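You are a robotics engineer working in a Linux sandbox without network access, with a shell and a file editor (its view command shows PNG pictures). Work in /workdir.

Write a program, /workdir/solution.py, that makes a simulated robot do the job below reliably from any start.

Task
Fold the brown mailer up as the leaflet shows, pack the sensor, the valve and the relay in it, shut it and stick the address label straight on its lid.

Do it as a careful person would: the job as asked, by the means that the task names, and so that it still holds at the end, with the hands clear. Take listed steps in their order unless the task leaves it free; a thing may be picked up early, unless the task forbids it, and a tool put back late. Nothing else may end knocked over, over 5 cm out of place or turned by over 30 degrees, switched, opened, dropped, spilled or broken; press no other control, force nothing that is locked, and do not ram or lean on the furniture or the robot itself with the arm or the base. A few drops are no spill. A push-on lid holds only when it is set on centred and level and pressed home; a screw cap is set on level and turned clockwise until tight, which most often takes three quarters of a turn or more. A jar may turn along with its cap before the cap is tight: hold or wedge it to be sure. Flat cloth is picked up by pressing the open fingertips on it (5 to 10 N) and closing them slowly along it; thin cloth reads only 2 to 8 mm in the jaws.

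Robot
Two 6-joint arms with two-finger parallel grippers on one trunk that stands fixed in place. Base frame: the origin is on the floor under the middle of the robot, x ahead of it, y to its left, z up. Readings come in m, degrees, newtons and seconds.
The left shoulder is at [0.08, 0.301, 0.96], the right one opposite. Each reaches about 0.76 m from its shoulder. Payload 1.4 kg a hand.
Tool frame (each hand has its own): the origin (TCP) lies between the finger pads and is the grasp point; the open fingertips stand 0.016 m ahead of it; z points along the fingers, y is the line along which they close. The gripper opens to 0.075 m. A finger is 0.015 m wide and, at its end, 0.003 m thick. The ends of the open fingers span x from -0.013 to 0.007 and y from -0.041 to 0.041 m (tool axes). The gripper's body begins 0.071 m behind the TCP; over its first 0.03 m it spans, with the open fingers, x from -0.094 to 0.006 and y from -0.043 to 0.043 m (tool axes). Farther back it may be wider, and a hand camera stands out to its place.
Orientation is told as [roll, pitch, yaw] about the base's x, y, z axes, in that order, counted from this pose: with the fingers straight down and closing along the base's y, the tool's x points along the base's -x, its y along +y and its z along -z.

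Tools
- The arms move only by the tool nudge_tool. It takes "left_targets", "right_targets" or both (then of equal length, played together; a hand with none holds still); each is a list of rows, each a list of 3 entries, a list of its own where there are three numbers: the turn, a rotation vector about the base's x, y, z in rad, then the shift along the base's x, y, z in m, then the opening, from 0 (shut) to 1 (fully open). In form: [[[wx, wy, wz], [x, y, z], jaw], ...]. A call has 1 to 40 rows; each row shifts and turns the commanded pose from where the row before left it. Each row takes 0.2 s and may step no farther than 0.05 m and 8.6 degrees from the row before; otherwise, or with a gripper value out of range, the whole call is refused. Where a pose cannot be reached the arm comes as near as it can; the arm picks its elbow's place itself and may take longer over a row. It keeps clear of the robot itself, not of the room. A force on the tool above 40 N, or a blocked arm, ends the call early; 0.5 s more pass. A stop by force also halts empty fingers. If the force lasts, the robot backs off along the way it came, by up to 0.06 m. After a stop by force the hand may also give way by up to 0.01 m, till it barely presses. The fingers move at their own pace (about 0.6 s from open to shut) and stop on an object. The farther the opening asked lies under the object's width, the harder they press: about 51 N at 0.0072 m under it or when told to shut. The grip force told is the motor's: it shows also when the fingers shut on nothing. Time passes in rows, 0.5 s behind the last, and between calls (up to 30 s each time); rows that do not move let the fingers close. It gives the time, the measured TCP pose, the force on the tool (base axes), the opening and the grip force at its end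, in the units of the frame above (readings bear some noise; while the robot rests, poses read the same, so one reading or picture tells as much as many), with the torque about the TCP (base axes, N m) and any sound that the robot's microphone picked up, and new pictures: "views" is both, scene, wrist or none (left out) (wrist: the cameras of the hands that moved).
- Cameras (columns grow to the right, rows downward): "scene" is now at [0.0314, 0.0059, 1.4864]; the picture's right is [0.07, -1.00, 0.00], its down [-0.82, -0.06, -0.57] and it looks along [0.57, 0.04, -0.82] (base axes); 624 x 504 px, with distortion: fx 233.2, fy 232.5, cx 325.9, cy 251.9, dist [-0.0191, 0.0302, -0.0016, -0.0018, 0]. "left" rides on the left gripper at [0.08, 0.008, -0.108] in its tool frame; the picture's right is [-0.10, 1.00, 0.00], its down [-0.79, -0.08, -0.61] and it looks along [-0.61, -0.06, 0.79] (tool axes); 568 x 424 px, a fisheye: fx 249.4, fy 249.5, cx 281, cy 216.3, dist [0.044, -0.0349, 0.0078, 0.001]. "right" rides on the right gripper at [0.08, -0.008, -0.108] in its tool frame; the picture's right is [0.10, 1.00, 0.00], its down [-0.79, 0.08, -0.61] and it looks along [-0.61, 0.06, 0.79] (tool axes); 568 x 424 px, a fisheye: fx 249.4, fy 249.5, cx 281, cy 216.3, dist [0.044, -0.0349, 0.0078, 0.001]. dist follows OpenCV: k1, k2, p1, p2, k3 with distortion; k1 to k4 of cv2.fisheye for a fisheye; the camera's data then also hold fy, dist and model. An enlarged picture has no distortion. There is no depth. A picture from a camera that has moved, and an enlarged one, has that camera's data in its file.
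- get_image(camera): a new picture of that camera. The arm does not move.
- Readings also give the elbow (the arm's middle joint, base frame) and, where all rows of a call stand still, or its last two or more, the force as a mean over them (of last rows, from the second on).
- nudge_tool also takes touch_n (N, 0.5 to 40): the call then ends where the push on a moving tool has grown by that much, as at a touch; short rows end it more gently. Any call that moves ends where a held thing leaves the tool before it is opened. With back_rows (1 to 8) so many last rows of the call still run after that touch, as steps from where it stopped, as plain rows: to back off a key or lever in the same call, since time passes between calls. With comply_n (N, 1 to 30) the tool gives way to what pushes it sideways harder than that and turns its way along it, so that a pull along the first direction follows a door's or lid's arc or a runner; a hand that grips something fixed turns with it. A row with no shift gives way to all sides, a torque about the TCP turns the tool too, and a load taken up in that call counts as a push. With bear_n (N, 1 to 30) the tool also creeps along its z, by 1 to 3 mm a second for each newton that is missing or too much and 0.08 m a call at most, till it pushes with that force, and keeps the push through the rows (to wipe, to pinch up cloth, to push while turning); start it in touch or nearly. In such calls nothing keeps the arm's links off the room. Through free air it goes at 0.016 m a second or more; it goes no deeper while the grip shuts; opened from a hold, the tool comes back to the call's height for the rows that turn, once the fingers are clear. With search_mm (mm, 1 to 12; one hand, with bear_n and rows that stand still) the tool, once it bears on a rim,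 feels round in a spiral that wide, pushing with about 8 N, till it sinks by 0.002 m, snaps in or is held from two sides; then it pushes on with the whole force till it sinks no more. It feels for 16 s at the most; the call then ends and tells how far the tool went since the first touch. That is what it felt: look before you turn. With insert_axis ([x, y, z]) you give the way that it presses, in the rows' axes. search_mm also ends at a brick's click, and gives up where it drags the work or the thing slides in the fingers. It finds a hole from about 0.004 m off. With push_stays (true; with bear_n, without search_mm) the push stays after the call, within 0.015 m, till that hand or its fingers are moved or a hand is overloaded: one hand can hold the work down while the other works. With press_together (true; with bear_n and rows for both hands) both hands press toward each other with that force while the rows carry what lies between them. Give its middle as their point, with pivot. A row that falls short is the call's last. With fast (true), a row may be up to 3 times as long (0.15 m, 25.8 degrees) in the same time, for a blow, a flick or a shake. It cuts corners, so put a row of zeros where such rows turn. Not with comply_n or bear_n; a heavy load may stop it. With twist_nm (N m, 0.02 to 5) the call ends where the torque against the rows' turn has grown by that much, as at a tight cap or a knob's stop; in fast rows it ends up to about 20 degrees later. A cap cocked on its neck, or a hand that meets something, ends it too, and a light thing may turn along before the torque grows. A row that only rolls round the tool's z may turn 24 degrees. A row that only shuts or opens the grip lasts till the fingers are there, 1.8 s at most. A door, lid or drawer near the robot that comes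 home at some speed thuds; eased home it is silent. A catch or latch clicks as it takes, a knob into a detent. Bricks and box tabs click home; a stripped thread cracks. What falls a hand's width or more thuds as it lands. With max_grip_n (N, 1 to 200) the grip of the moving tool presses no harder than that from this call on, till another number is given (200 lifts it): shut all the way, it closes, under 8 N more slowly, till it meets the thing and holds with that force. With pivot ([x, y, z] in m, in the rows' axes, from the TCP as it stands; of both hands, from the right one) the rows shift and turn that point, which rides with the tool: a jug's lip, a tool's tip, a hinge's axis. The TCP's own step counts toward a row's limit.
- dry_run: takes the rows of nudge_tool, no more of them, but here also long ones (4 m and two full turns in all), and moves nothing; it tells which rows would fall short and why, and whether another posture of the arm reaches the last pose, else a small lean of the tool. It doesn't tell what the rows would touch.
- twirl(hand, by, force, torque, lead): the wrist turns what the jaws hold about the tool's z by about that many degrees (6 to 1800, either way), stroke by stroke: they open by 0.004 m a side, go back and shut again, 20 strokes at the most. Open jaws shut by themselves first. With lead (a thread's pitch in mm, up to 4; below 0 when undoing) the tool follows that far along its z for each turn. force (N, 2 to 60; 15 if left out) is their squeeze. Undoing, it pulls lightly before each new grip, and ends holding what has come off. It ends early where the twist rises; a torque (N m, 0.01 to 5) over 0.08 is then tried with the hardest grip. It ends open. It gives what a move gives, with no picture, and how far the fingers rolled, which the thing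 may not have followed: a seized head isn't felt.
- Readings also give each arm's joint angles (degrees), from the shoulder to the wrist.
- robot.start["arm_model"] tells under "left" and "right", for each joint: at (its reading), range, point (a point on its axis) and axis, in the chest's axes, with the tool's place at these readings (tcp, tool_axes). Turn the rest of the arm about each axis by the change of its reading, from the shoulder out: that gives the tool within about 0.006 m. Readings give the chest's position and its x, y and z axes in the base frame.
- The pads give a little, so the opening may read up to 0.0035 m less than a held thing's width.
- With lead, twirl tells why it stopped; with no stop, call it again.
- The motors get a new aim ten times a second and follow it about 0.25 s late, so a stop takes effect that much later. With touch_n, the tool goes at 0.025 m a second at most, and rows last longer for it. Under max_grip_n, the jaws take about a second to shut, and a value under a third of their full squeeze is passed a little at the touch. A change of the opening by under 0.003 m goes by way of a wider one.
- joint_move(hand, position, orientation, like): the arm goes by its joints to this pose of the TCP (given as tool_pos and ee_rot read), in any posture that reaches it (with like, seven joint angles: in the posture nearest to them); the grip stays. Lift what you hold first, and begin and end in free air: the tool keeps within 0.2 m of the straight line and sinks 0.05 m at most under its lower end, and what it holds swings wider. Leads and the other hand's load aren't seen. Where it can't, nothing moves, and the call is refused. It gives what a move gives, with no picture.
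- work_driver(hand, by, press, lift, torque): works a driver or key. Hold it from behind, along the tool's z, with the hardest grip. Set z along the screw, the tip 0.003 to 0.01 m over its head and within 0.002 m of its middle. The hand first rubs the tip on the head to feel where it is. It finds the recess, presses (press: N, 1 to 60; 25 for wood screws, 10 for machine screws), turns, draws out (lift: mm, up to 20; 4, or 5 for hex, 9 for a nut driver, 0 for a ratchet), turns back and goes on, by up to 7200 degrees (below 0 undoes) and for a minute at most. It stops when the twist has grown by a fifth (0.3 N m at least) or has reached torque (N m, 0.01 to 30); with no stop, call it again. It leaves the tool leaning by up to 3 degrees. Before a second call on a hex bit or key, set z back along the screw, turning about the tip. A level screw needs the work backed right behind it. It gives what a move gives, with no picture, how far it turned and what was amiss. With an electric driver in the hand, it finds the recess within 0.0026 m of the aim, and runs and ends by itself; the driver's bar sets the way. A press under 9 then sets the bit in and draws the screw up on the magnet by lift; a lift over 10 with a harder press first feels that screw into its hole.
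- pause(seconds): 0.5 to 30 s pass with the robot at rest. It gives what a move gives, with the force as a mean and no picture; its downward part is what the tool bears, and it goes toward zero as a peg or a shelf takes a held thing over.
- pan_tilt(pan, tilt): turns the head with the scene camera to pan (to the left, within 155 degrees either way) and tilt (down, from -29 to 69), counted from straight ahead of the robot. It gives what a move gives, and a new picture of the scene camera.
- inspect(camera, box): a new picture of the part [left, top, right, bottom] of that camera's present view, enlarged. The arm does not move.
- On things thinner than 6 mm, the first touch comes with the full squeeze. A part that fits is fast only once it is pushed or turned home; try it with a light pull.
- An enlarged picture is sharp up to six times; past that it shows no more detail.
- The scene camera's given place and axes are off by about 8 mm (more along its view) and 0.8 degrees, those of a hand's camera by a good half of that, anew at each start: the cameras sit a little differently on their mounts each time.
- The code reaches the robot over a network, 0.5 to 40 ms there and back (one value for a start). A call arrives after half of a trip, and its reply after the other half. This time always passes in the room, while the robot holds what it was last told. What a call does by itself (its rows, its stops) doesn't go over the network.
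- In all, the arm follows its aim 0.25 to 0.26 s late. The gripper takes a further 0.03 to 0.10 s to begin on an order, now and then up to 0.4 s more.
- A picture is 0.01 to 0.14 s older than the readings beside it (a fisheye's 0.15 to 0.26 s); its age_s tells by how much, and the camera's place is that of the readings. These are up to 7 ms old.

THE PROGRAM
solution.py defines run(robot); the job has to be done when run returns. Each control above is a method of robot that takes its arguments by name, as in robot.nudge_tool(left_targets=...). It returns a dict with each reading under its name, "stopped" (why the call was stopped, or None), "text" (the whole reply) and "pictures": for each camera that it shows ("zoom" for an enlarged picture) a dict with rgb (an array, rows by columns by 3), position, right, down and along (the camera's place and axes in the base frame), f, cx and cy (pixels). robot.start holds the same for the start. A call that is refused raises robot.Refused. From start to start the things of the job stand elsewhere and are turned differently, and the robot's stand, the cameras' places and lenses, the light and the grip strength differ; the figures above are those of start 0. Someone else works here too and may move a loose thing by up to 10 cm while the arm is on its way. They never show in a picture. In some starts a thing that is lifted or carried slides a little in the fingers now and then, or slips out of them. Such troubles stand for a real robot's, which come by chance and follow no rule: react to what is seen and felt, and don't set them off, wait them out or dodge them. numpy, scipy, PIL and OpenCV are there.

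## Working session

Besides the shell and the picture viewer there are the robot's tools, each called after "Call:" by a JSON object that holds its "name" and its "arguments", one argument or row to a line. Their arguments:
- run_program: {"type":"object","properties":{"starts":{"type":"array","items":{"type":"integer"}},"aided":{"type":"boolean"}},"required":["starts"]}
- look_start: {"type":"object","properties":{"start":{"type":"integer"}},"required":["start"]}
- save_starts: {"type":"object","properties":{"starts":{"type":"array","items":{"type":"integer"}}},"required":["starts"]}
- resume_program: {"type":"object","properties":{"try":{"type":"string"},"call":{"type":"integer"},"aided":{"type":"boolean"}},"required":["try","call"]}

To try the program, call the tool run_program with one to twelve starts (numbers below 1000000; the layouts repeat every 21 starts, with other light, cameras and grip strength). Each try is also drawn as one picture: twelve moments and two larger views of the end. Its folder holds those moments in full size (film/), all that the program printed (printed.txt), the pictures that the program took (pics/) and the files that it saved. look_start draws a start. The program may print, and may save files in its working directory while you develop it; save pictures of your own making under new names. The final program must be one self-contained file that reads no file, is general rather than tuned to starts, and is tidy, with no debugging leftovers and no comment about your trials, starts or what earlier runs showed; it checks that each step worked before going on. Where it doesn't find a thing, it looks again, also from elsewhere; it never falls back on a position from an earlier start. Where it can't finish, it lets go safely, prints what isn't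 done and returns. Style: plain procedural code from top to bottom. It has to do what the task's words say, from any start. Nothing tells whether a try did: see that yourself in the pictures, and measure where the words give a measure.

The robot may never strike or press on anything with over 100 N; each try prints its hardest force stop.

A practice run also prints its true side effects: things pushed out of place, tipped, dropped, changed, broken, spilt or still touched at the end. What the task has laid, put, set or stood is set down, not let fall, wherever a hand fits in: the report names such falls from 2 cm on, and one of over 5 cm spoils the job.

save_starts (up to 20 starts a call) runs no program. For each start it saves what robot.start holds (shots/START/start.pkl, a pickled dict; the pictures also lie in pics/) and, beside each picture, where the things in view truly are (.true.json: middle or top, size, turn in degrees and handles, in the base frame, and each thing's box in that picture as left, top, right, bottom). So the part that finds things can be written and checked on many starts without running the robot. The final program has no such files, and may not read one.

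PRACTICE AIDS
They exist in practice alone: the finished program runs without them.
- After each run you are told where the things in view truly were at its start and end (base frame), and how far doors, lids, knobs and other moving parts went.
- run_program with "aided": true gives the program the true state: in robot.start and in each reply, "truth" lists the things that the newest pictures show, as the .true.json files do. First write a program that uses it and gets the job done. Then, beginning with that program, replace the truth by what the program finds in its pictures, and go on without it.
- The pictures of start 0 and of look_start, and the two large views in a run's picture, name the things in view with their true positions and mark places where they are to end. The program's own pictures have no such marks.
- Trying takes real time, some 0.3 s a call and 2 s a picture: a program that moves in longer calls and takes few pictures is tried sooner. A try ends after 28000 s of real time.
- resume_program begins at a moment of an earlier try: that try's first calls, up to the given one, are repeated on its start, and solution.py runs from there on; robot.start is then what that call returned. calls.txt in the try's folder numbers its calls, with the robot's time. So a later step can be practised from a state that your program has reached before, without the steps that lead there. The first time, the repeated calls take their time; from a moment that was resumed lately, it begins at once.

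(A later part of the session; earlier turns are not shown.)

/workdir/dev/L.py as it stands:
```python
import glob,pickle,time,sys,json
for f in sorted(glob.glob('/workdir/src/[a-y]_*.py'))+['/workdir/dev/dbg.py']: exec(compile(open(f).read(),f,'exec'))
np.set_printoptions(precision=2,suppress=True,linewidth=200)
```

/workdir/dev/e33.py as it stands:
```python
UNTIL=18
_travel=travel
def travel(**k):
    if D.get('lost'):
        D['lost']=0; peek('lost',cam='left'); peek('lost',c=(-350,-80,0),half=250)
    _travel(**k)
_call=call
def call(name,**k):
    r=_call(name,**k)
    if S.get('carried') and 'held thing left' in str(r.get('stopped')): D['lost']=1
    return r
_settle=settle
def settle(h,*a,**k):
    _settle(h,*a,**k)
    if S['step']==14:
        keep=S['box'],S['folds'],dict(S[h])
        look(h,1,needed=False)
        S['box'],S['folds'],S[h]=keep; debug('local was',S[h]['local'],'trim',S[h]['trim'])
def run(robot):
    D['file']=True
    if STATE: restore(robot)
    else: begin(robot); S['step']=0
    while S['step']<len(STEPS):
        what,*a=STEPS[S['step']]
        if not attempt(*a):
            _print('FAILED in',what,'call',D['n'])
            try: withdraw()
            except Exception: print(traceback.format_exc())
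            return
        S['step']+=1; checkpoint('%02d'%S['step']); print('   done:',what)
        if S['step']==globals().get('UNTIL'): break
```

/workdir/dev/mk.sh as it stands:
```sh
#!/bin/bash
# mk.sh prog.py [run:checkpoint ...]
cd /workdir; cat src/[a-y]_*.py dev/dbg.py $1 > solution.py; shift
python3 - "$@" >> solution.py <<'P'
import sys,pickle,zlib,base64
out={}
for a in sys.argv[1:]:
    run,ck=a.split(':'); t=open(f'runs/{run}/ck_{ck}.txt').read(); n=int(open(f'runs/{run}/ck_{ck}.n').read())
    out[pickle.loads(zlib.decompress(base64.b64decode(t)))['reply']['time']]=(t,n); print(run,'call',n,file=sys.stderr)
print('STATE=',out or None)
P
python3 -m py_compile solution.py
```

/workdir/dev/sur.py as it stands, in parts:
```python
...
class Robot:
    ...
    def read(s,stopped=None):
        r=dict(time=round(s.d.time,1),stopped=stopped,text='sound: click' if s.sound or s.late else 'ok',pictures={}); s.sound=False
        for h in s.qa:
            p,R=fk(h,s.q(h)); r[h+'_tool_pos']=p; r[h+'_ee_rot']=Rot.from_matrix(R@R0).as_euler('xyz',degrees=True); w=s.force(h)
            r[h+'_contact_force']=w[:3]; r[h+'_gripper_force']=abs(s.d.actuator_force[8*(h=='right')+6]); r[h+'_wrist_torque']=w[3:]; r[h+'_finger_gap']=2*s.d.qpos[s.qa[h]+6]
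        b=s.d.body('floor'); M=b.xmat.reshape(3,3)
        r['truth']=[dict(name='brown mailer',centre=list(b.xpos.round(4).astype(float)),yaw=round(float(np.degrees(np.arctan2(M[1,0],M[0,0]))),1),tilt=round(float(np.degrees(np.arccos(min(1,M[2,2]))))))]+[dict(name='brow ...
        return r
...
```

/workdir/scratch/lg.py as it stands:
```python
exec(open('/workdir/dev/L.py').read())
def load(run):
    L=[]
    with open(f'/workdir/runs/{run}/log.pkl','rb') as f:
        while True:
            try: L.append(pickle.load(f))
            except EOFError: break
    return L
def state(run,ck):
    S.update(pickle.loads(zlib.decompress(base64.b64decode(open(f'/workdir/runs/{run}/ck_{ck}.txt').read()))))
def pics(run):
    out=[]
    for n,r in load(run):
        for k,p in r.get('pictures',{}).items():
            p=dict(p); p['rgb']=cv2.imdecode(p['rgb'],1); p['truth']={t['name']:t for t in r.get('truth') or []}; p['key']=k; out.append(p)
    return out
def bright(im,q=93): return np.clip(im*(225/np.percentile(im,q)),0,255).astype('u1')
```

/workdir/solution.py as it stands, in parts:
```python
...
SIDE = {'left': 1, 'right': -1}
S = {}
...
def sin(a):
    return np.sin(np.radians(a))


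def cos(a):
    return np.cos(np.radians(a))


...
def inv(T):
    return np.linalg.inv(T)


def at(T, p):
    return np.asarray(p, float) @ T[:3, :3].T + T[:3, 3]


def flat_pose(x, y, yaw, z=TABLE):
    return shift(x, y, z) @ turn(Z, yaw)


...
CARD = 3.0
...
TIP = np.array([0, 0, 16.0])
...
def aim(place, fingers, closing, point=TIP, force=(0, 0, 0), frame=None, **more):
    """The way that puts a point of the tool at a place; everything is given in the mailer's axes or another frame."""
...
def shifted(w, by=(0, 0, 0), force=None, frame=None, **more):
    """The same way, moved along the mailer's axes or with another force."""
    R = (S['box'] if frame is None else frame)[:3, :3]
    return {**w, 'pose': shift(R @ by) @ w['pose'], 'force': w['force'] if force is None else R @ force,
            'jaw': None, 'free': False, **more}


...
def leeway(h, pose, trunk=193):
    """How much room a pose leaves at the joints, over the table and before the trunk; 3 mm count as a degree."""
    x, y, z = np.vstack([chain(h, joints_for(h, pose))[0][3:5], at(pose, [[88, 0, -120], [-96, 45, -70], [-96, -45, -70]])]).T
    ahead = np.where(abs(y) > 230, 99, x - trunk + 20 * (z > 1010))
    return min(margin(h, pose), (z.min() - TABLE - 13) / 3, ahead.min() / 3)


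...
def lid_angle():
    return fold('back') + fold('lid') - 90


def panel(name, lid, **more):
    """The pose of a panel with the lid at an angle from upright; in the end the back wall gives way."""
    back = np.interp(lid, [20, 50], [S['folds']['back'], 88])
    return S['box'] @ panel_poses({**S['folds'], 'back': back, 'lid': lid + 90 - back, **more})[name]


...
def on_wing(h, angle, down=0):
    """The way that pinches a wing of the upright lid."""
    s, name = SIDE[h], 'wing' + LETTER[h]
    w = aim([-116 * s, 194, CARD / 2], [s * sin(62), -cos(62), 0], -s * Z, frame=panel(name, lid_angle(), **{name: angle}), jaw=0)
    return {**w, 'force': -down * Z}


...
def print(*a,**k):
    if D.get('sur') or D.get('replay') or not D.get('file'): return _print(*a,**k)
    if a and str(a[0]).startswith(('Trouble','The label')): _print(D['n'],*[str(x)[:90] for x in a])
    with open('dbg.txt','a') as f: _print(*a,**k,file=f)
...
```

```bash
cd /workdir; sed -i 's/_call/_call2/g' dev/e33.py; dev/mk.sh dev/e33.py; grep -n "_call2" solution.py; python3 - <<'E'
exec(open('/workdir/scratch/lg.py').read())
S.update(pickle.load(open('scratch/rp.pkl','rb')))
for bx,by in((412,15),(430,15),(430,-60),(412,-60),(425,90),(470,0)):
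    S['box']=flat_pose(bx,by,-90); out=[]
    for h in SIDE:
        w=on_wing(h,18); out+=[round(leeway(h,shifted(w,v)['pose'])) for v in([-90*SIDE[h],8,45],[-48*SIDE[h],14,20],[-10*SIDE[h],12,4])]
    f=aim([-38, 274, CARD / 2], [sin(40), -cos(40), 0], -Z, frame=panel('tuck', lid_angle()-4, tuck=24))
    print(bx,by,out,[round(leeway('left',shifted(f,v)['pose'])) for v in([-80,-2,45],[-30,2,42])], at(inv(S['box'])@f['pose'],TIP), at(inv(S['box'])@panel('tuck',lid_angle(),tuck=0),[-38,298,1.5]))
E
```

```text
2520:_call2=call
2522:    r=_call2(name,**k)
412 15 [29, 31, 33, 31, 33, 33] [33, 33] [-38.    73.31 213.59] [-38.    79.22 239.61]
430 15 [29, 31, 33, 31, 33, 33] [33, 33] [-38.    73.31 213.59] [-38.    79.22 239.61]
430 -60 [33, 33, 39, 28, 30, 31] [39, 40] [-38.    73.31 213.59] [-38.    79.22 239.61]
412 -60 [33, 33, 39, 29, 30, 31] [41, 43] [-38.    73.31 213.59] [-38.    79.22 239.61]
425 90 [22, 28, 29, 33, 40, 39] [25, 32] [-38.    73.31 213.59] [-38.    79.22 239.61]
470 0 [30, 32, 33, 30, 33, 33] [29, 31] [-38.    73.31 213.59] [-38.    79.22 239.61]
```

Call:
{"name": "run_program", "arguments": {
  "starts": [252014,21000],
  "aided": true
}}

```text
start 252014: the program ran to its end; ended at 1075 s after 577 calls; force stops 0; side effects: none; picture: runs/086_start252014/film.png
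truly, at the start (base frame, m): brown mailer middle [0.447, -0.108, 0.741], turned 44.0 degrees; sensor middle [0.609, 0.274, 0.748], turned 51.0 degrees; brown mailer inside top [0.444, -0.105, 0.743], turned 44.0 degrees; valve middle [0.401, 0.317, 0.749], turned -56.0 degrees; relay middle [0.31, 0.216, 0.75], turned 101.0 degrees; address label middle [0.462, -0.415, 0.815], turned -70.0 degrees; brown mailer left back ear middle [0.3, -0.123, 0.741], turned to 0.0 degrees (shut 90.0, open 0.0); brown mailer left outer wall middle [0.356, -0.195, 0.741], turned to -0.0 degrees (shut 90.0, open 0.0); brown mailer left wall top middle [0.33, -0.22, 0.741], turned to 0.0 degrees (shut 90.0, open 0.0); brown mailer left inner wall middle [0.304, -0.244, 0.741], turned to 0.0 degrees (shut 90.0, open 0.0); brown mailer left lid wing middle [0.244, -0.05, 0.741], turned to 0.0 degrees (shut 90.0, open 0.0); brown mailer back wall middle [0.383, -0.042, 0.741], turned to -0.0 degrees (shut 90.0, open 0.0); brown mailer left front ear middle [0.425, -0.253, 0.741], turned to -0.0 degrees (shut 90.0, open 0.0); brown mailer lid middle [0.321, 0.023, 0.741], turned to -0.0 degrees (shut 90.0, open 0.0); brown mailer front wall middle [0.51, -0.174, 0.741], turned to 0.0 degrees (shut 90.0, open 0.0); brown mailer tuck flap middle [0.261, 0.085, 0.741], turned to -0.0 degrees (shut 90.0, open 0.0)
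truly, at the end (base frame, m): brown mailer middle [0.398, -0.012, 0.741], turned -89.0 degrees; address label middle [0.462, -0.415, 0.815], turned -70.0 degrees; label feeder middle [0.497, -0.402, 0.777], turned -70.0 degrees; brown mailer right wall top middle [0.4, -0.102, 0.807], turned to 87.0 degrees (shut 90.0, open 0.0); brown mailer left wall top middle [0.396, 0.078, 0.807], turned to 88.3 degrees (shut 90.0, open 0.0); brown mailer right outer wall middle [0.4, -0.105, 0.774], turned to 89.6 degrees (shut 90.0, open 0.0); brown mailer right inner wall middle [0.4, -0.098, 0.775], turned to 92.3 degrees (shut 90.0, open 0.0); brown mailer left outer wall middle [0.396, 0.082, 0.774], turned to 89.6 degrees (shut 90.0, open 0.0); brown mailer right lid wing middle [0.406, -0.093, 0.78], turned to 90.8 degrees (shut 90.0, open 0.0); brown mailer left inner wall middle [0.396, 0.074, 0.775], turned to 91.0 degrees (shut 90.0, open 0.0); brown mailer left lid wing middle [0.403, 0.07, 0.78], turned to 90.6 degrees (shut 90.0, open 0.0); brown mailer front wall middle [0.339, -0.013, 0.774], turned to 90.4 degrees (shut 90.0, open 0.0); brown mailer tuck flap middle [0.345, -0.013, 0.773], turned to 82.8 degrees (shut 90.0, open 0.0); brown mailer lid middle [0.404, -0.012, 0.804], turned to 96.3 degrees (shut 90.0, open 0.0)
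truly, parts that move: brown mailer left back ear turns from 90 (shut) to 0 (open) degrees: 0 at the start, 0 to 172 on the way, 89.5 at the end; brown mailer left outer wall turns from 90 (shut) to 0 (open) degrees: -0 at the start, -0 to 90.4 on the way, 89.6 at the end; brown mailer left wall top turns from 90 (shut) to 0 (open) degrees: 0 at the start, 0 to 98.1 on the way, 88.3 at the end; brown mailer left inner wall turns from 90 (shut) to 0 (open) degrees: 0 at the start, 0 to 112 on the way, 91 at the end; brown mailer left lid wing turns from 90 (shut) to 0 (open) degrees: 0 at the start, 0 to 172 on the way, 90.6 at the end; brown mailer back wall turns from 90 (shut) to 0 (open) degrees: -0 at the start, -0.3 to 91.2 on the way, 86 at the end; brown mailer left front ear turns from 90 (shut) to 0 (open) degrees: -0 at the start, -78.3 to 172 on the way, 89.5 at the end; brown mailer lid turns from 90 (shut) to 0 (open) degrees: -0 at the start, -24.2 to 96.3 on the way, 96.3 at the end
152 Trouble: the blank does not slide into place

start 21000: the program ran to its end; ended at 864 s after 496 calls; force stops 0; side effects: none; picture: runs/086_start21000/film.png
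truly, at the start (base frame, m): brown mailer middle [0.409, 0.076, 0.741], turned -54.0 degrees; sensor middle [0.376, 0.499, 0.748], turned 24.0 degrees; brown mailer inside top [0.413, 0.078, 0.743], turned -54.0 degrees; valve middle [0.571, 0.357, 0.749], turned 37.0 degrees; relay middle [0.295, 0.419, 0.75], turned 100.0 degrees; address label middle [0.511, -0.193, 0.815], turned -111.0 degrees; brown mailer left inner wall middle [0.293, 0.235, 0.741], turned to 0.0 degrees (shut 90.0, open 0.0); brown mailer left wall top middle [0.314, 0.207, 0.741], turned to 0.0 degrees (shut 90.0, open 0.0); brown mailer left outer wall middle [0.335, 0.178, 0.741], turned to -0.0 degrees (shut 90.0, open 0.0); brown mailer left back ear middle [0.413, 0.223, 0.741], turned to 0.0 degrees (shut 90.0, open 0.0); brown mailer left lid wing middle [0.493, 0.269, 0.741], turned to 0.0 degrees (shut 90.0, open 0.0); brown mailer left front ear middle [0.268, 0.116, 0.741], turned to -0.0 degrees (shut 90.0, open 0.0); label feeder middle [0.546, -0.206, 0.777], turned -111.0 degrees; brown mailer back wall middle [0.483, 0.13, 0.741], turned to -0.0 degrees (shut 90.0, open 0.0); brown mailer lid middle [0.556, 0.183, 0.741], turned to -0.0 degrees (shut 90.0, open 0.0); brown mailer front wall middle [0.336, 0.022, 0.741], turned to 0.0 degrees (shut 90.0, open 0.0)
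truly, at the end (base frame, m): brown mailer middle [0.411, 0.006, 0.741], turned -87.0 degrees; address label middle [0.511, -0.193, 0.815], turned -111.0 degrees; brown mailer left wall top middle [0.407, 0.096, 0.807], turned to 86.7 degrees (shut 90.0, open 0.0); brown mailer left front ear middle [0.371, 0.095, 0.775], turned to 89.5 degrees (shut 90.0, open 0.0); brown mailer left outer wall middle [0.407, 0.1, 0.774], turned to 89.5 degrees (shut 90.0, open 0.0); brown mailer left inner wall middle [0.407, 0.093, 0.775], turned to 92.6 degrees (shut 90.0, open 0.0); brown mailer left lid wing middle [0.414, 0.089, 0.78], turned to 89.1 degrees (shut 90.0, open 0.0); brown mailer right wall top middle [0.415, -0.084, 0.807], turned to 86.7 degrees (shut 90.0, open 0.0); brown mailer right front ear middle [0.379, -0.085, 0.775], turned to 89.5 degrees (shut 90.0, open 0.0); label feeder middle [0.546, -0.206, 0.777], turned -111.0 degrees; brown mailer right outer wall middle [0.415, -0.087, 0.774], turned to 89.5 degrees (shut 90.0, open 0.0); brown mailer right inner wall middle [0.415, -0.08, 0.775], turned to 92.7 degrees (shut 90.0, open 0.0); brown mailer right lid wing middle [0.421, -0.075, 0.78], turned to 90.6 degrees (shut 90.0, open 0.0); brown mailer front wall middle [0.349, 0.003, 0.774], turned to 84.2 degrees (shut 90.0, open 0.0); brown mailer tuck flap middle [0.358, 0.004, 0.773], turned to 82.5 degrees (shut 90.0, open 0.0); brown mailer lid middle [0.417, 0.006, 0.804], turned to 96.4 degrees (shut 90.0, open 0.0)
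truly, parts that move: brown mailer left inner wall turns from 90 (shut) to 0 (open) degrees: 0 at the start, 0 to 103.2 on the way, 92.6 at the end; brown mailer left wall top turns from 90 (shut) to 0 (open) degrees: 0 at the start, 0 to 90.3 on the way, 86.7 at the end; brown mailer left outer wall turns from 90 (shut) to 0 (open) degrees: -0 at the start, -0.7 to 90.4 on the way, 89.5 at the end; brown mailer left back ear turns from 90 (shut) to 0 (open) degrees: 0 at the start, 0 to 172 on the way, 89.5 at the end; brown mailer left lid wing turns from 90 (shut) to 0 (open) degrees: 0 at the start, 0 to 172 on the way, 89.1 at the end; brown mailer left front ear turns from 90 (shut) to 0 (open) degrees: -0 at the start, -78.8 to 172 on the way, 89.5 at the end; brown mailer back wall turns from 90 (shut) to 0 (open) degrees: -0 at the start, -0.1 to 91.2 on the way, 85.8 at the end; brown mailer lid turns from 90 (shut) to 0 (open) degrees: -0 at the start, -25.6 to 96.5 on the way, 96.4 at the end
```

```bash
cd /workdir; ls -l --time-style=full-iso runs/086_start21000/solution.py solution.py | cut -c30-; for r in 252014 21000; do echo == $r; grep -E "local was|look (left|right)|pinch [lr]" runs/086_start$r/dbg.txt | tail -9 | cut -c1-150; done; grep -E "carry|seen|grip l|packed|  ! |lost" runs/086_start21000/dbg.txt | cut -c1-160; sed -n '/route/,/done: placing the blank/p' runs/086_start252014/dbg.txt | grep -v "part " | cut -c1-150 | head -60
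```

```text
25 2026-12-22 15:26:43.080202060 +0000 runs/086_start21000/solution.py
25 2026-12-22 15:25:22.157399068 +0000 solution.py
== 252014
[479] look left [ 0.3  0.6 -0.1] [-1.2  0.6  0.4  0.2 -0.1 -0.5] 0.74 | Lwalltop=89 Rwalltop=87 Rbackear=90 Lbackear=90 Louter=90 Router=90 Linner=91 
[479] local was [-0.2 -0.4  0.8 -0.2 -0.4 -0.2] trim [ 2.7 -2.4 10.1 -1.2 -0.6  0.7] | Lwalltop=89 Rwalltop=87 Rbackear=90 Lbackear=90 Louter=90 Route
[482] look right [-0.1  0.1 -0. ] [-0.2 -0.3  1.4  0.5  0.6  0.5] 0.76 | Lwalltop=89 Rwalltop=87 Lbackear=90 Rbackear=90 Louter=90 Linner=91 Router=90
[482] local was [ 0.4 -0.6  1.   0.6 -0.2 -0.7] trim [ 0.2 -0.3  1.5  0.1 -0.3  0.1] | Lwalltop=89 Rwalltop=87 Lbackear=90 Rbackear=90 Louter=90 Linne
[483] pinch l at [-112.7   61.9  137. ] miss [ 1.7 -0.3  0.2] rot [-0.  -0.4  0.1] F [-0.7  2.5 -0.8] gap 2.3 grip 50
[483] pinch r at [115.5  63.1 137.3] miss [1.1 0.9 0.5] rot [0.9 0.2 0.3] F [-0.4  2.1  0.3] gap 2.3 grip 50
[528] pinch l at [-37.2  72.8 214. ] miss [ 0.8 -5.3  0.7] rot [-1.6 -0.2  0.1] F [-0.5 -0.6  0.9] gap 2.2 grip 50
[548] look left [ 1.1  1.  -0.6] [-0.1  0.1  0.9 -0.2 -0.1  0. ] 0.78 | Rwalltop=87 Rfrontear=90 Rlidwing=91 Router=90 Rinner=92 Rbackear=90 Llidwing=
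[575] look left [-3.8  2.   0.4] [-0.1 -0.2 -1.  -0.   0.1 -0.2] 0.96 | Lwalltop=88 Llidwing=91 Louter=90 Linner=91 Lbackear=90 Lfrontear=90 lid=96 tu
== 21000
[399] look left [-0.1  0.4 -0. ] [-0.9 -0.2 -0.5 -0.3  0.6 -0.5] 0.66 | Rlidwing=1 Lwalltop=87 Rwalltop=87 Lbackear=90 Rbackear=90 Louter=90 Linner=92
[399] local was [ 0.6 -0.9  1.8 -0.9  0.   0.4] trim [ 1.3 -1.4  1.2  0.  -0.4  0.5] | Rlidwing=1 Lwalltop=87 Rwalltop=87 Lbackear=90 Rbackear=90 Lout
[403] look right [-0.1  0.1  0.1] [-0.2 -0.3  1.6  0.6  0.  -0.5] 0.67 | Rlidwing=1 Lwalltop=87 Rwalltop=87 Lbackear=90 Rbackear=90 Louter=90 Linner=9
[403] local was [ 0.3  0.2  2.8  0.5 -1.  -0.5] trim [ 1.9  0.7  3.   0.1 -0.6  0.1] | Rlidwing=1 Lwalltop=87 Rwalltop=87 Lbackear=90 Rbackear=90 Lout
[404] pinch l at [-113.8   62.5  136.8] miss [ 0.6  0.9 -0.1] rot [0.4 0.  0.3] F [-0.1  1.8 -0.9] gap 1.9 grip 51
[404] pinch r at [113.1  61.6 138.7] miss [-1.2 -0.   1.8] rot [0.2 0.1 0.2] F [-0.1  0.2  1.5] gap 2.0 grip 51
[448] pinch l at [-38.   73.9 212.2] miss [ 0.  -0.8 -1.3] rot [-0.6 -0.1  0.5] F [-1.3 -0.1  4.4] gap 2.2 grip 51
[466] look left [ 1.6  2.  -0.5] [-0.1  0.1  0.   0.   0.1 -0. ] 0.77 | Rwalltop=87 Rlidwing=91 Rfrontear=90 Router=90 Rinner=93 Rbackear=90 Llidwing=
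[494] look left [-2.3 -0.8  0.1] [ 0.1 -0.1 -0.1 -0.1  0.1  0. ] 0.62 | Lwalltop=87 Llidwing=89 Louter=90 Linner=93 Lbackear=90 Lfrontear=90 lid=96 ba
  ! 201 ['heard: click, click']
  ! 223 ['stopped in row 3 (left hand): the held thing left the tool; the commanded pose is now the measured one']
  ! 227 ['heard: click, click']
[242] carry sensor left 35 27 |  box[10. -2.  1.] y-0 t0
[245] seen (array([ -1.7, -10.5]), 0) | Louter=90 Lfrontear=90 Lwalltop=88 Linner=91 Lbackear=90 box[10. -2.  1.] y-0 t0
[249] grip l at [-510.   -62.7   15.4] miss [-3.5 -0.5  1.9] rot [-0.1  0.9  0.4] F [ 0.9 -0.8  3.6] gap 41.3 grip 51
  ! 250 ['stopped in row 5 (left hand): the held thing left the tool; the commanded pose is now the measured one']
[253] lost | Louter=90 Lfrontear=90 Lwalltop=88 Linner=91 Lbackear=90 box[10. -2.  1.] y-0 t0
[254] lost | Louter=90 Lfrontear=90 Lwalltop=88 Linner=91 Lbackear=90 box[10. -2.  1.] y-0 t0
[258] packed sensor False None [] | Lwalltop=88 Lfrontear=90 Louter=90 Rwalltop=87 Linner=91 Rfrontear=90 Rlidwing=1 Router=90 box[10. -2.  1.] y-0 t0
[261] carry sensor left 35 30 |  box[10. -2.  1.] y-0 t0
[264] seen (array([ -0.5, -11.5]), 0) | Louter=90 Lwalltop=88 Lfrontear=90 Linner=91 Lbackear=90 box[10. -2.  1.] y-0 t0
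[268] grip l at [-524.3  -41.3   15.5] miss [-2.6  1.6  2. ] rot [ 0.2  1.2 -0. ] F [-0.9 -0.9  4.7] gap 41.1 grip 51
  ! 270 ['stopped in row 8 (left hand): the held thing left the tool; the commanded pose is now the measured one']
[273] lost | Lwalltop=88 Louter=90 Lfrontear=90 Linner=91 Lbackear=90 front=90 back=84 box[10. -2.  1.] y-0 t0
[274] lost | Lwalltop=88 Louter=90 Lfrontear=90 Linner=91 Lbackear=90 front=90 back=84 box[10. -2.  1.] y-0 t0
[278] packed sensor False None [] | Lwalltop=88 Lfrontear=90 Louter=90 Linner=91 Rwalltop=87 Rfrontear=90 Rlidwing=1 Lbackear=90 Router=90 box[10. -2.  1.] y-0 
[289] carry sensor left 35 0 |  box[10. -2.  1.] y-0 t0
[292] seen (array([ 6.8, -3.9]), 90) | Louter=90 Lwalltop=88 Lbackear=90 Linner=91 Lfrontear=90 back=84 front=90 box[10. -2.  1.] y-0 t0
[304] carry sensor left 35 0 |  box[10. -2.  1.] y-0 t0
[307] seen (array([ 7. , -3.7]), 90) | Louter=90 Lwalltop=88 Lbackear=90 Linner=91 Lfrontear=90 back=84 front=90 box[10. -2.  1.] y-0 t0
[319] carry sensor left 35 0 |  box[10. -2.  1.] y-0 t0
[322] seen (array([ 7.5, -4. ]), 90) | Louter=90 Lwalltop=88 Lbackear=90 Linner=91 Lfrontear=90 back=84 front=90 box[10. -2.  1.] y-0 t0
[339] grip l at [-390.1   21.9   14.2] miss [-0.5  1.7  0.7] rot [0.5 0.4 0.1] F [-1.7  0.3  2.7] gap 50.0 grip 50
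[352] packed sensor True (array([-46.4,   5.8]), -89) [('s', [-52.0, -8.0, 11.0], -180, 180)] | Lwalltop=88 Lfrontear=90 Louter=90 Linner=91 Rwalltop=87 Rfronte
[353] carry valve left 35 39 | Lwalltop=88 Lfrontear=90 Louter=90 Linner=91 Rwalltop=87 Rfrontear=90 Rlidwing=1 Lbackear=90 box[10. -1.  1.] y-0 t0
[356] seen (array([2.4, 6.5]), 0) | Lbackear=90 Louter=90 Lwalltop=88 Linner=91 Lfrontear=90 back=84 Rwalltop=87 box[10. -1.  1.] y-0 t0
[359] grip l at [-369.4  144.3   14.4] miss [-1.  -0.1  0.9] rot [ 0.   0.2 -0.2] F [ 1.7 -0.6  3.4] gap 26.4 grip 51
[373] packed valve True (array([51.4,  0.7]), 85) [('v', [52.0, -1.0, 12.0], 86, 0), ('s', [-52.0, -8.0, 11.0], -180, 180)] | Lwalltop=88 Lfrontear=90 Louter=90
[374] carry relay left 35 102 | Lwalltop=88 Lfrontear=90 Louter=90 Linner=91 Rwalltop=87 Rfrontear=90 Rlidwing=1 Lbackear=90 Router=90 box[10. -2.  1.] y-0 t0
[377] seen (array([9.7, 7.7]), 0) | Lfrontear=90 Louter=90 Lwalltop=88 Linner=91 Lbackear=90 Rwalltop=87 Rfrontear=90 Rlidwing=1 Router=90 box[10. -2.  1.] y-0 
[381] grip l at [-421.7 -143.7   14.5] miss [ 0.3 -1.6  1. ] rot [-0.5 -0.1 -0. ] F [ 2.6 -0.5  8.3] gap 27.4 grip 51
[394] packed relay True (array([ 3.6, -1.8]), 88) [('v', [51.0, -1.0, 12.0], 85, 0), ('r', [4.0, 0.0, 13.0], 86, 0), ('s', [-53.0, -8.0, 11.0], -177, 180)] | Lw
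   done: placing the packed box
[33] route [[421.6 -83.5  44.5]
 [418.  -10.  -90. ]] |  box[ 1. -0.  1.] y-0 t0
[33] carry valve left 10 -57 |  box[ 1. -0.  1.] y-0 t0
[36] seen (array([-1.1,  3.9]), 0) |  box[ 1. -0.  1.] y-0 t0
[40] grip l at [264.8 338.3  12.7] miss [-0.2 -0.5 -0.8] rot [-0.3  0.1 -0.3] F [-1.2  1.3  4.1] gap 26.3 grip 50
[45] down l at [358.1 260.4  12.3] miss [-1.  -0.2 -1.2] rot [ 0.  -0.1 -0.8] F [-0.4 -0.1  1.6] gap 26.3 grip 50
[51] carry relay left 20 -75 |  box[ 1. -0.  1.] y-0 t0
[54] seen (array([-0.4, -1.4]), -3) |  box[ 1. -0.  1.] y-0 t0
[58] grip l at [126.  323.4  13.8] miss [-0.5 -1.4  0.3] rot [-0.2  0.   0.2] F [ 0.6 -1.2  6.2] gap 27.0 grip 50
  ! 60 ['stopped in row 11 (left hand): the held thing left the tool; the commanded pose is now the measured one']
[63] lost |  box[ 1. -0.  1.] y-0 t0
[64] lost |  box[ 1. -0.  1.] y-0 t0
[67] carry relay left 20 -57 |  box[ 1. -0.  1.] y-0 t0
[70] seen (array([ 1.6, -2.8]), 0) |  box[ 1. -0.  1.] y-0 t0
[74] grip l at [212.4 300.5  16.3] miss [ 0.5 -1.7  2.8] rot [-0.9 -0.4 -0.2] F [-0.8  0.1  4.2] gap 27.2 grip 50
[80] down l at [448.  222.7  15.2] miss [-0.5 -0.6  1.7] rot [-0.3  0.1  0.1] F [-1.2  1.3  4.3] gap 27.2 grip 50
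[92] look  [ 6.7 -0.6 25.7] {} 0.94 |  box[7. 0. 2.] y25 t0
[98] look  [-1.9 -5.3 19.3] {} 0.99 |  box[-1. -4.  2.] y19 t0
[104] look  [ -2.1 -11.9  23.4] {} 0.97 |  box[ -2. -10.   2.] y23 t0
[110] look  [  9.8 -11.7  24.7] {} 0.94 |  box[  9. -10.   2.] y24 t0
[116] look  [  7.9 -13.4  21.6] {} 0.96 |  box[  7. -12.   2.] y21 t0
[122] look  [  5.3 -13.7  18.5] {} 0.95 |  box[  4. -12.   2.] y18 t0
[128] look  [ 20.3 -46.4  30.6] {} 0.95 |  box[ 19. -45.   1.] y30 t0
[134] look  [ 17.  -44.7  24.9] {} 0.96 |  box[ 15. -43.   2.] y24 t0
[140] look  [ 12.3 -34.4  18.9] {} 0.96 |  box[ 11. -33.   2.] y18 t0
[146] look  [ 10.1 -26.2  14.3] {} 0.98 |  box[  9. -25.   2.] y14 t0
[152] look  [  7.1 -21.6  11.7] {} 0.98 |  box[  6. -20.   2.] y11 t0
[152] Traceback (most recent call last):
  File "solution.py", line 2436, in attempt
    step(*arguments)
    ~~~~^^^^^^^^^^^^
  File "solution.py", line 1707, in place_blank
    slide_to(route[-1], 1)
    ~~~~~~~~^^^^^^^^^^^^^^
  File "solution.py", line 1694, in slide_to
    raise Failed('the blank does not slide into place')
<run_path>.Failed: the blank does not slide into place
 |  box[-1.  2.  2.] y-1 t0
Trouble: the blank does not slide into place
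[156] look  [-0.1  0.  -0. ] {} 0.96 |  box[-1.  2.  2.] y-1 t0
[156] route [[395.7  -9.9 -78.3]
 [418.  -10.  -90. ]] |  box[-1.  2.  2.] y-1 t0
[162] look  [  6.  -19.3  10.3] {} 0.97 |  box[  5. -18.   2.] y10 t0
[168] look  [  4.1 -15.7   8.2] {} 0.97 |  box[  3. -14.   2.] y8 t0
[174] look  [  5.7 -12.3   6.8] {} 0.97 |  box[  4. -11.   2.] y6 t0
[180] look  [ 3.4 -9.6  5.2] {} 0.98 |  box[ 2. -8.  2.] y5 t0
[186] look  [ 2.4 -8.1  4.1] {} 0.97 |  box[ 1. -7.  2.] y4 t0
[192] look  [ 2.3 -3.8  2.7] {} 0.98 |  box[ 1. -2.  2.] y2 t0
CHECKPOINT 02 call 192 t 366.4
   done: placing the blank
```

```bash
cd /workdir; python3 dev/final.py; cp solution.py scratch/final_087.py; rm -rf scratch/src_087; cp -r src scratch/src_087; diff scratch/final_085.py solution.py; python3 -m py_compile solution.py && echo ok
```

```text
2403 lines; long: []
1c1
< """Folds the mailer, packs the valve, the relay and the sensor in it, shuts it and sticks the address label on its lid.
---
> """Folds the mailer, packs the sensor, the valve and the relay in it, shuts it and sticks the address label on its lid.
1758,1759c1758,1759
<     travel(**{h: [shifted(w, [-90 * SIDE[h], -5, 45], jaw=56), shifted(w, [-42 * SIDE[h], 3, 20])] for h, w in first.items()})
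<     move(step=12, **{h: [shifted(w)] for h, w in first.items()})
---
>     travel(**{h: [shifted(w, [-90 * SIDE[h], 8, 45], jaw=72), shifted(w, [-48 * SIDE[h], 14, 20])] for h, w in first.items()})
>     move(step=12, **{h: [shifted(w, [-10 * SIDE[h], 12, 4]), shifted(w)] for h, w in first.items()})
1762c1762
<     move(rest=2, **{h: [w] for h, w in first.items()})
---
>     move(rest=3, **{h: [w] for h, w in first.items()})
1827c1827
<     travel(left=[shifted(first, [-80, -10, 45], jaw=60), shifted(first, [-30, -6, 42])])
---
>     travel(left=[shifted(first, [-80, -2, 45], jaw=72), shifted(first, [-30, 2, 42])])
1830c1830
<     move(rest=2, left=[first])
---
>     move(rest=3, left=[first])
ok
```

Call:
{"name": "run_program", "arguments": {
  "starts": [336,350,337,338,339,341,343,344,347,349,353,355]
}}

```text
start 336: the program ran to its end; ended at 904 s after 464 calls; force stops 1, the hardest at 40 N; side effects: none; picture: runs/087_start336/film.png
truly, at the start (base frame, m): brown mailer middle [0.409, 0.076, 0.741], turned -54.0 degrees; sensor middle [0.376, 0.499, 0.748], turned 24.0 degrees; brown mailer inside top [0.413, 0.078, 0.743], turned -54.0 degrees; valve middle [0.571, 0.357, 0.749], turned 37.0 degrees; relay middle [0.295, 0.419, 0.75], turned 100.0 degrees; address label middle [0.511, -0.193, 0.815], turned -111.0 degrees; brown mailer left inner wall middle [0.293, 0.235, 0.741], turned to 0.0 degrees (shut 90.0, open 0.0); brown mailer left wall top middle [0.314, 0.207, 0.741], turned to 0.0 degrees (shut 90.0, open 0.0); brown mailer left back ear middle [0.413, 0.223, 0.741], turned to 0.0 degrees (shut 90.0, open 0.0); brown mailer left outer wall middle [0.335, 0.178, 0.741], turned to -0.0 degrees (shut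 90.0, open 0.0); brown mailer left lid wing middle [0.493, 0.269, 0.741], turned to 0.0 degrees (shut 90.0, open 0.0); brown mailer left front ear middle [0.268, 0.116, 0.741], turned to -0.0 degrees (shut 90.0, open 0.0); label feeder middle [0.546, -0.206, 0.777], turned -111.0 degrees; brown mailer back wall middle [0.483, 0.13, 0.741], turned to -0.0 degrees (shut 90.0, open 0.0); brown mailer lid middle [0.556, 0.183, 0.741], turned to -0.0 degrees (shut 90.0, open 0.0); brown mailer right front ear middle [0.405, -0.071, 0.741], turned to -0.0 degrees (shut 90.0, open 0.0)
truly, at the end (base frame, m): brown mailer middle [0.396, 0.0, 0.741], turned -86.0 degrees; address label middle [0.401, -0.023, 0.806], turned -84.0 degrees; brown mailer left wall top middle [0.39, 0.09, 0.807], turned to 86.7 degrees (shut 90.0, open 0.0); brown mailer left outer wall middle [0.389, 0.093, 0.774], turned to 89.6 degrees (shut 90.0, open 0.0); brown mailer left inner wall middle [0.39, 0.086, 0.775], turned to 92.6 degrees (shut 90.0, open 0.0); brown mailer left lid wing middle [0.397, 0.082, 0.78], turned to 89.2 degrees (shut 90.0, open 0.0); brown mailer left back ear middle [0.424, 0.092, 0.774], turned to 89.8 degrees (shut 90.0, open 0.0); brown mailer right wall top middle [0.403, -0.09, 0.807], turned to 88.1 degrees (shut 90.0, open 0.0); brown mailer right outer wall middle [0.403, -0.094, 0.774], turned to 89.6 degrees (shut 90.0, open 0.0); brown mailer right inner wall middle [0.402, -0.087, 0.775], turned to 91.3 degrees (shut 90.0, open 0.0); label feeder middle [0.547, -0.206, 0.777], turned -111.0 degrees; brown mailer right lid wing middle [0.408, -0.081, 0.78], turned to 91.6 degrees (shut 90.0, open 0.0); brown mailer right back ear middle [0.437, -0.088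, 0.774], turned to 89.5 degrees (shut 90.0, open 0.0); brown mailer lid middle [0.402, 0.0, 0.804], turned to 96.1 degrees (shut 90.0, open 0.0); brown mailer front wall middle [0.338, -0.005, 0.774], turned to 91.1 degrees (shut 90.0, open 0.0); brown mailer tuck flap middle [0.343, -0.004, 0.773], turned to 83.0 degrees (shut 90.0, open 0.0)
truly, parts that move: brown mailer left inner wall turns from 90 (shut) to 0 (open) degrees: 0 at the start, 0 to 112.4 on the way, 92.6 at the end; brown mailer left wall top turns from 90 (shut) to 0 (open) degrees: 0 at the start, 0 to 90.8 on the way, 86.7 at the end; brown mailer left back ear turns from 90 (shut) to 0 (open) degrees: 0 at the start, 0 to 172 on the way, 89.8 at the end; brown mailer left outer wall turns from 90 (shut) to 0 (open) degrees: -0 at the start, -0 to 90.4 on the way, 89.6 at the end; brown mailer left lid wing turns from 90 (shut) to 0 (open) degrees: 0 at the start, 0 to 172 on the way, 89.2 at the end; brown mailer left front ear turns from 90 (shut) to 0 (open) degrees: -0 at the start, -78.5 to 172 on the way, 89.5 at the end; brown mailer back wall turns from 90 (shut) to 0 (open) degrees: -0 at the start, -0.2 to 91.1 on the way, 86.1 at the end; brown mailer lid turns from 90 (shut) to 0 (open) degrees: -0 at the start, -25.1 to 97.9 on the way, 96.1 at the end
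The label lies 5 mm and 1.6 degrees off its place.
The mailer is folded, packed, shut and labelled.

start 350: the program ran to its end; ended at 1026 s after 539 calls; force stops 0; side effects: none; picture: runs/087_start350/film.png
truly, at the start (base frame, m): brown mailer middle [0.447, -0.108, 0.741], turned 44.0 degrees; sensor middle [0.609, 0.274, 0.748], turned 51.0 degrees; brown mailer inside top [0.444, -0.105, 0.743], turned 44.0 degrees; valve middle [0.401, 0.317, 0.749], turned -56.0 degrees; relay middle [0.31, 0.216, 0.75], turned 101.0 degrees; address label middle [0.462, -0.415, 0.815], turned -70.0 degrees; label feeder middle [0.497, -0.402, 0.777], turned -70.0 degrees; brown mailer left inner wall middle [0.304, -0.244, 0.741], turned to 0.0 degrees (shut 90.0, open 0.0); brown mailer left wall top middle [0.33, -0.22, 0.741], turned to 0.0 degrees (shut 90.0, open 0.0); brown mailer left front ear middle [0.425, -0.253, 0.741], turned to -0.0 degrees (shut 90.0, open 0.0); brown mailer left outer wall middle [0.356, -0.195, 0.741], turned to -0.0 degrees (shut 90.0, open 0.0); brown mailer left back ear middle [0.3, -0.123, 0.741], turned to 0.0 degrees (shut 90.0, open 0.0); brown mailer front wall middle [0.51, -0.174, 0.741], turned to 0.0 degrees (shut 90.0, open 0.0)
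truly, at the end (base frame, m): brown mailer middle [0.401, -0.027, 0.741], turned -86.0 degrees; address label middle [0.399, -0.047, 0.806], turned -86.0 degrees; label feeder middle [0.497, -0.402, 0.777], turned -70.0 degrees; brown mailer right wall top middle [0.407, -0.117, 0.807], turned to 86.9 degrees (shut 90.0, open 0.0); brown mailer right outer wall middle [0.407, -0.12, 0.774], turned to 89.6 degrees (shut 90.0, open 0.0); brown mailer right inner wall middle [0.407, -0.113, 0.775], turned to 92.4 degrees (shut 90.0, open 0.0); brown mailer right lid wing middle [0.411, -0.108, 0.78], turned to 90.6 degrees (shut 90.0, open 0.0); brown mailer right back ear middle [0.441, -0.115, 0.774], turned to 89.5 degrees (shut 90.0, open 0.0); brown mailer left wall top middle [0.396, 0.063, 0.807], turned to 86.9 degrees (shut 90.0, open 0.0); brown mailer left outer wall middle [0.395, 0.066, 0.774], turned to 89.6 degrees (shut 90.0, open 0.0); brown mailer left inner wall middle [0.396, 0.059, 0.775], turned to 92.5 degrees (shut 90.0, open 0.0); brown mailer left lid wing middle [0.401, 0.055, 0.78], turned to 89.2 degrees (shut 90.0, open 0.0); brown mailer left back ear middle [0.429, 0.065, 0.774], turned to 89.8 degrees (shut 90.0, open 0.0); brown mailer front wall middle [0.343, -0.031, 0.774], turned to 91.1 degrees (shut 90.0, open 0.0); brown mailer tuck flap middle [0.347, -0.03, 0.773], turned to 84.8 degrees (shut 90.0, open 0.0); brown mailer lid middle [0.406, -0.027, 0.804], turned to 94.5 degrees (shut 90.0, open 0.0)
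truly, parts that move: brown mailer left inner wall turns from 90 (shut) to 0 (open) degrees: 0 at the start, 0 to 110.1 on the way, 92.5 at the end; brown mailer left wall top turns from 90 (shut) to 0 (open) degrees: 0 at the start, 0 to 99.3 on the way, 86.9 at the end; brown mailer left front ear turns from 90 (shut) to 0 (open) degrees: -0 at the start, -78.7 to 172 on the way, 89.5 at the end; brown mailer left outer wall turns from 90 (shut) to 0 (open) degrees: -0 at the start, -0 to 90.4 on the way, 89.6 at the end; brown mailer left back ear turns from 90 (shut) to 0 (open) degrees: 0 at the start, 0 to 172 on the way, 89.8 at the end; brown mailer front wall turns from 90 (shut) to 0 (open) degrees: 0 at the start, 0 to 161.6 on the way, 91.1 at the end; brown mailer back wall turns from 90 (shut) to 0 (open) degrees: -0 at the start, -0.3 to 91.2 on the way, 87.8 at the end; brown mailer lid turns from 90 (shut) to 0 (open) degrees: -0 at the start, -23.2 to 94.9 on the way, 94.5 at the end
The label lies 7 mm and 0.2 degrees off its place.
The mailer is folded, packed, shut and labelled.

start 337: the program ran to its end; ended at 958 s after 506 calls; force stops 1, the hardest at 40 N; side effects: none; picture: runs/087_start337/film.png
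truly, at the start (base frame, m): brown mailer middle [0.411, 0.009, 0.741], turned -79.0 degrees; sensor middle [0.532, 0.277, 0.748], turned 169.0 degrees; brown mailer inside top [0.415, 0.01, 0.743], turned -79.0 degrees; valve middle [0.412, 0.402, 0.749], turned -170.0 degrees; relay middle [0.496, 0.401, 0.75], turned -95.0 degrees; address label middle [0.513, -0.358, 0.815], turned -112.0 degrees; label feeder middle [0.548, -0.372, 0.777], turned -112.0 degrees; brown mailer right inner wall middle [0.447, -0.185, 0.741], turned to 0.0 degrees (shut 90.0, open 0.0); brown mailer right front ear middle [0.343, -0.122, 0.741], turned to -0.0 degrees (shut 90.0, open 0.0); brown mailer right wall top middle [0.44, -0.15, 0.741], turned to 0.0 degrees (shut 90.0, open 0.0); brown mailer right outer wall middle [0.434, -0.115, 0.741], turned to -0.0 degrees (shut 90.0, open 0.0); brown mailer left inner wall middle [0.375, 0.203, 0.741], turned to 0.0 degrees (shut 90.0, open 0.0); brown mailer right back ear middle [0.521, -0.089, 0.741], turned to 0.0 degrees (shut 90.0, open 0.0)
truly, at the end (base frame, m): brown mailer middle [0.404, -0.019, 0.741], turned -90.0 degrees; address label middle [0.405, -0.039, 0.806], turned -89.0 degrees; label feeder middle [0.548, -0.372, 0.777], turned -112.0 degrees; brown mailer right wall top middle [0.404, -0.109, 0.807], turned to 87.7 degrees (shut 90.0, open 0.0); brown mailer right outer wall middle [0.404, -0.112, 0.774], turned to 89.6 degrees (shut 90.0, open 0.0); brown mailer right inner wall middle [0.404, -0.105, 0.775], turned to 91.6 degrees (shut 90.0, open 0.0); brown mailer right lid wing middle [0.408, -0.1, 0.78], turned to 91.8 degrees (shut 90.0, open 0.0); brown mailer left wall top middle [0.403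, 0.072, 0.807], turned to 88.0 degrees (shut 90.0, open 0.0); brown mailer left outer wall middle [0.403, 0.075, 0.774], turned to 89.6 degrees (shut 90.0, open 0.0); brown mailer left inner wall middle [0.403, 0.068, 0.775], turned to 91.3 degrees (shut 90.0, open 0.0); brown mailer left lid wing middle [0.407, 0.064, 0.78], turned to 89.2 degrees (shut 90.0, open 0.0); brown mailer front wall middle [0.345, -0.019, 0.774], turned to 90.9 degrees (shut 90.0, open 0.0); brown mailer tuck flap middle [0.349, -0.019, 0.773], turned to 85.9 degrees (shut 90.0, open 0.0); brown mailer lid middle [0.407, -0.019, 0.804], turned to 93.5 degrees (shut 90.0, open 0.0)
truly, parts that move: brown mailer right inner wall turns from 90 (shut) to 0 (open) degrees: 0 at the start, 0 to 109.6 on the way, 91.6 at the end; brown mailer right front ear turns from 90 (shut) to 0 (open) degrees: -0 at the start, -78.6 to 172 on the way, 89.5 at the end; brown mailer right wall top turns from 90 (shut) to 0 (open) degrees: 0 at the start, 0 to 91.6 on the way, 87.7 at the end; brown mailer right outer wall turns from 90 (shut) to 0 (open) degrees: -0 at the start, -0 to 90.4 on the way, 89.6 at the end; brown mailer left inner wall turns from 90 (shut) to 0 (open) degrees: 0 at the start, 0 to 113.5 on the way, 91.3 at the end; brown mailer right back ear turns from 90 (shut) to 0 (open) degrees: 0 at the start, 0 to 172 on the way, 89.5 at the end; brown mailer front wall turns from 90 (shut) to 0 (open) degrees: 0 at the start, 0 to 161.6 on the way, 90.9 at the end; brown mailer left outer wall turns from 90 (shut) to 0 (open) degrees: -0 at the start, -0 to 90.5 on the way, 89.6 at the end
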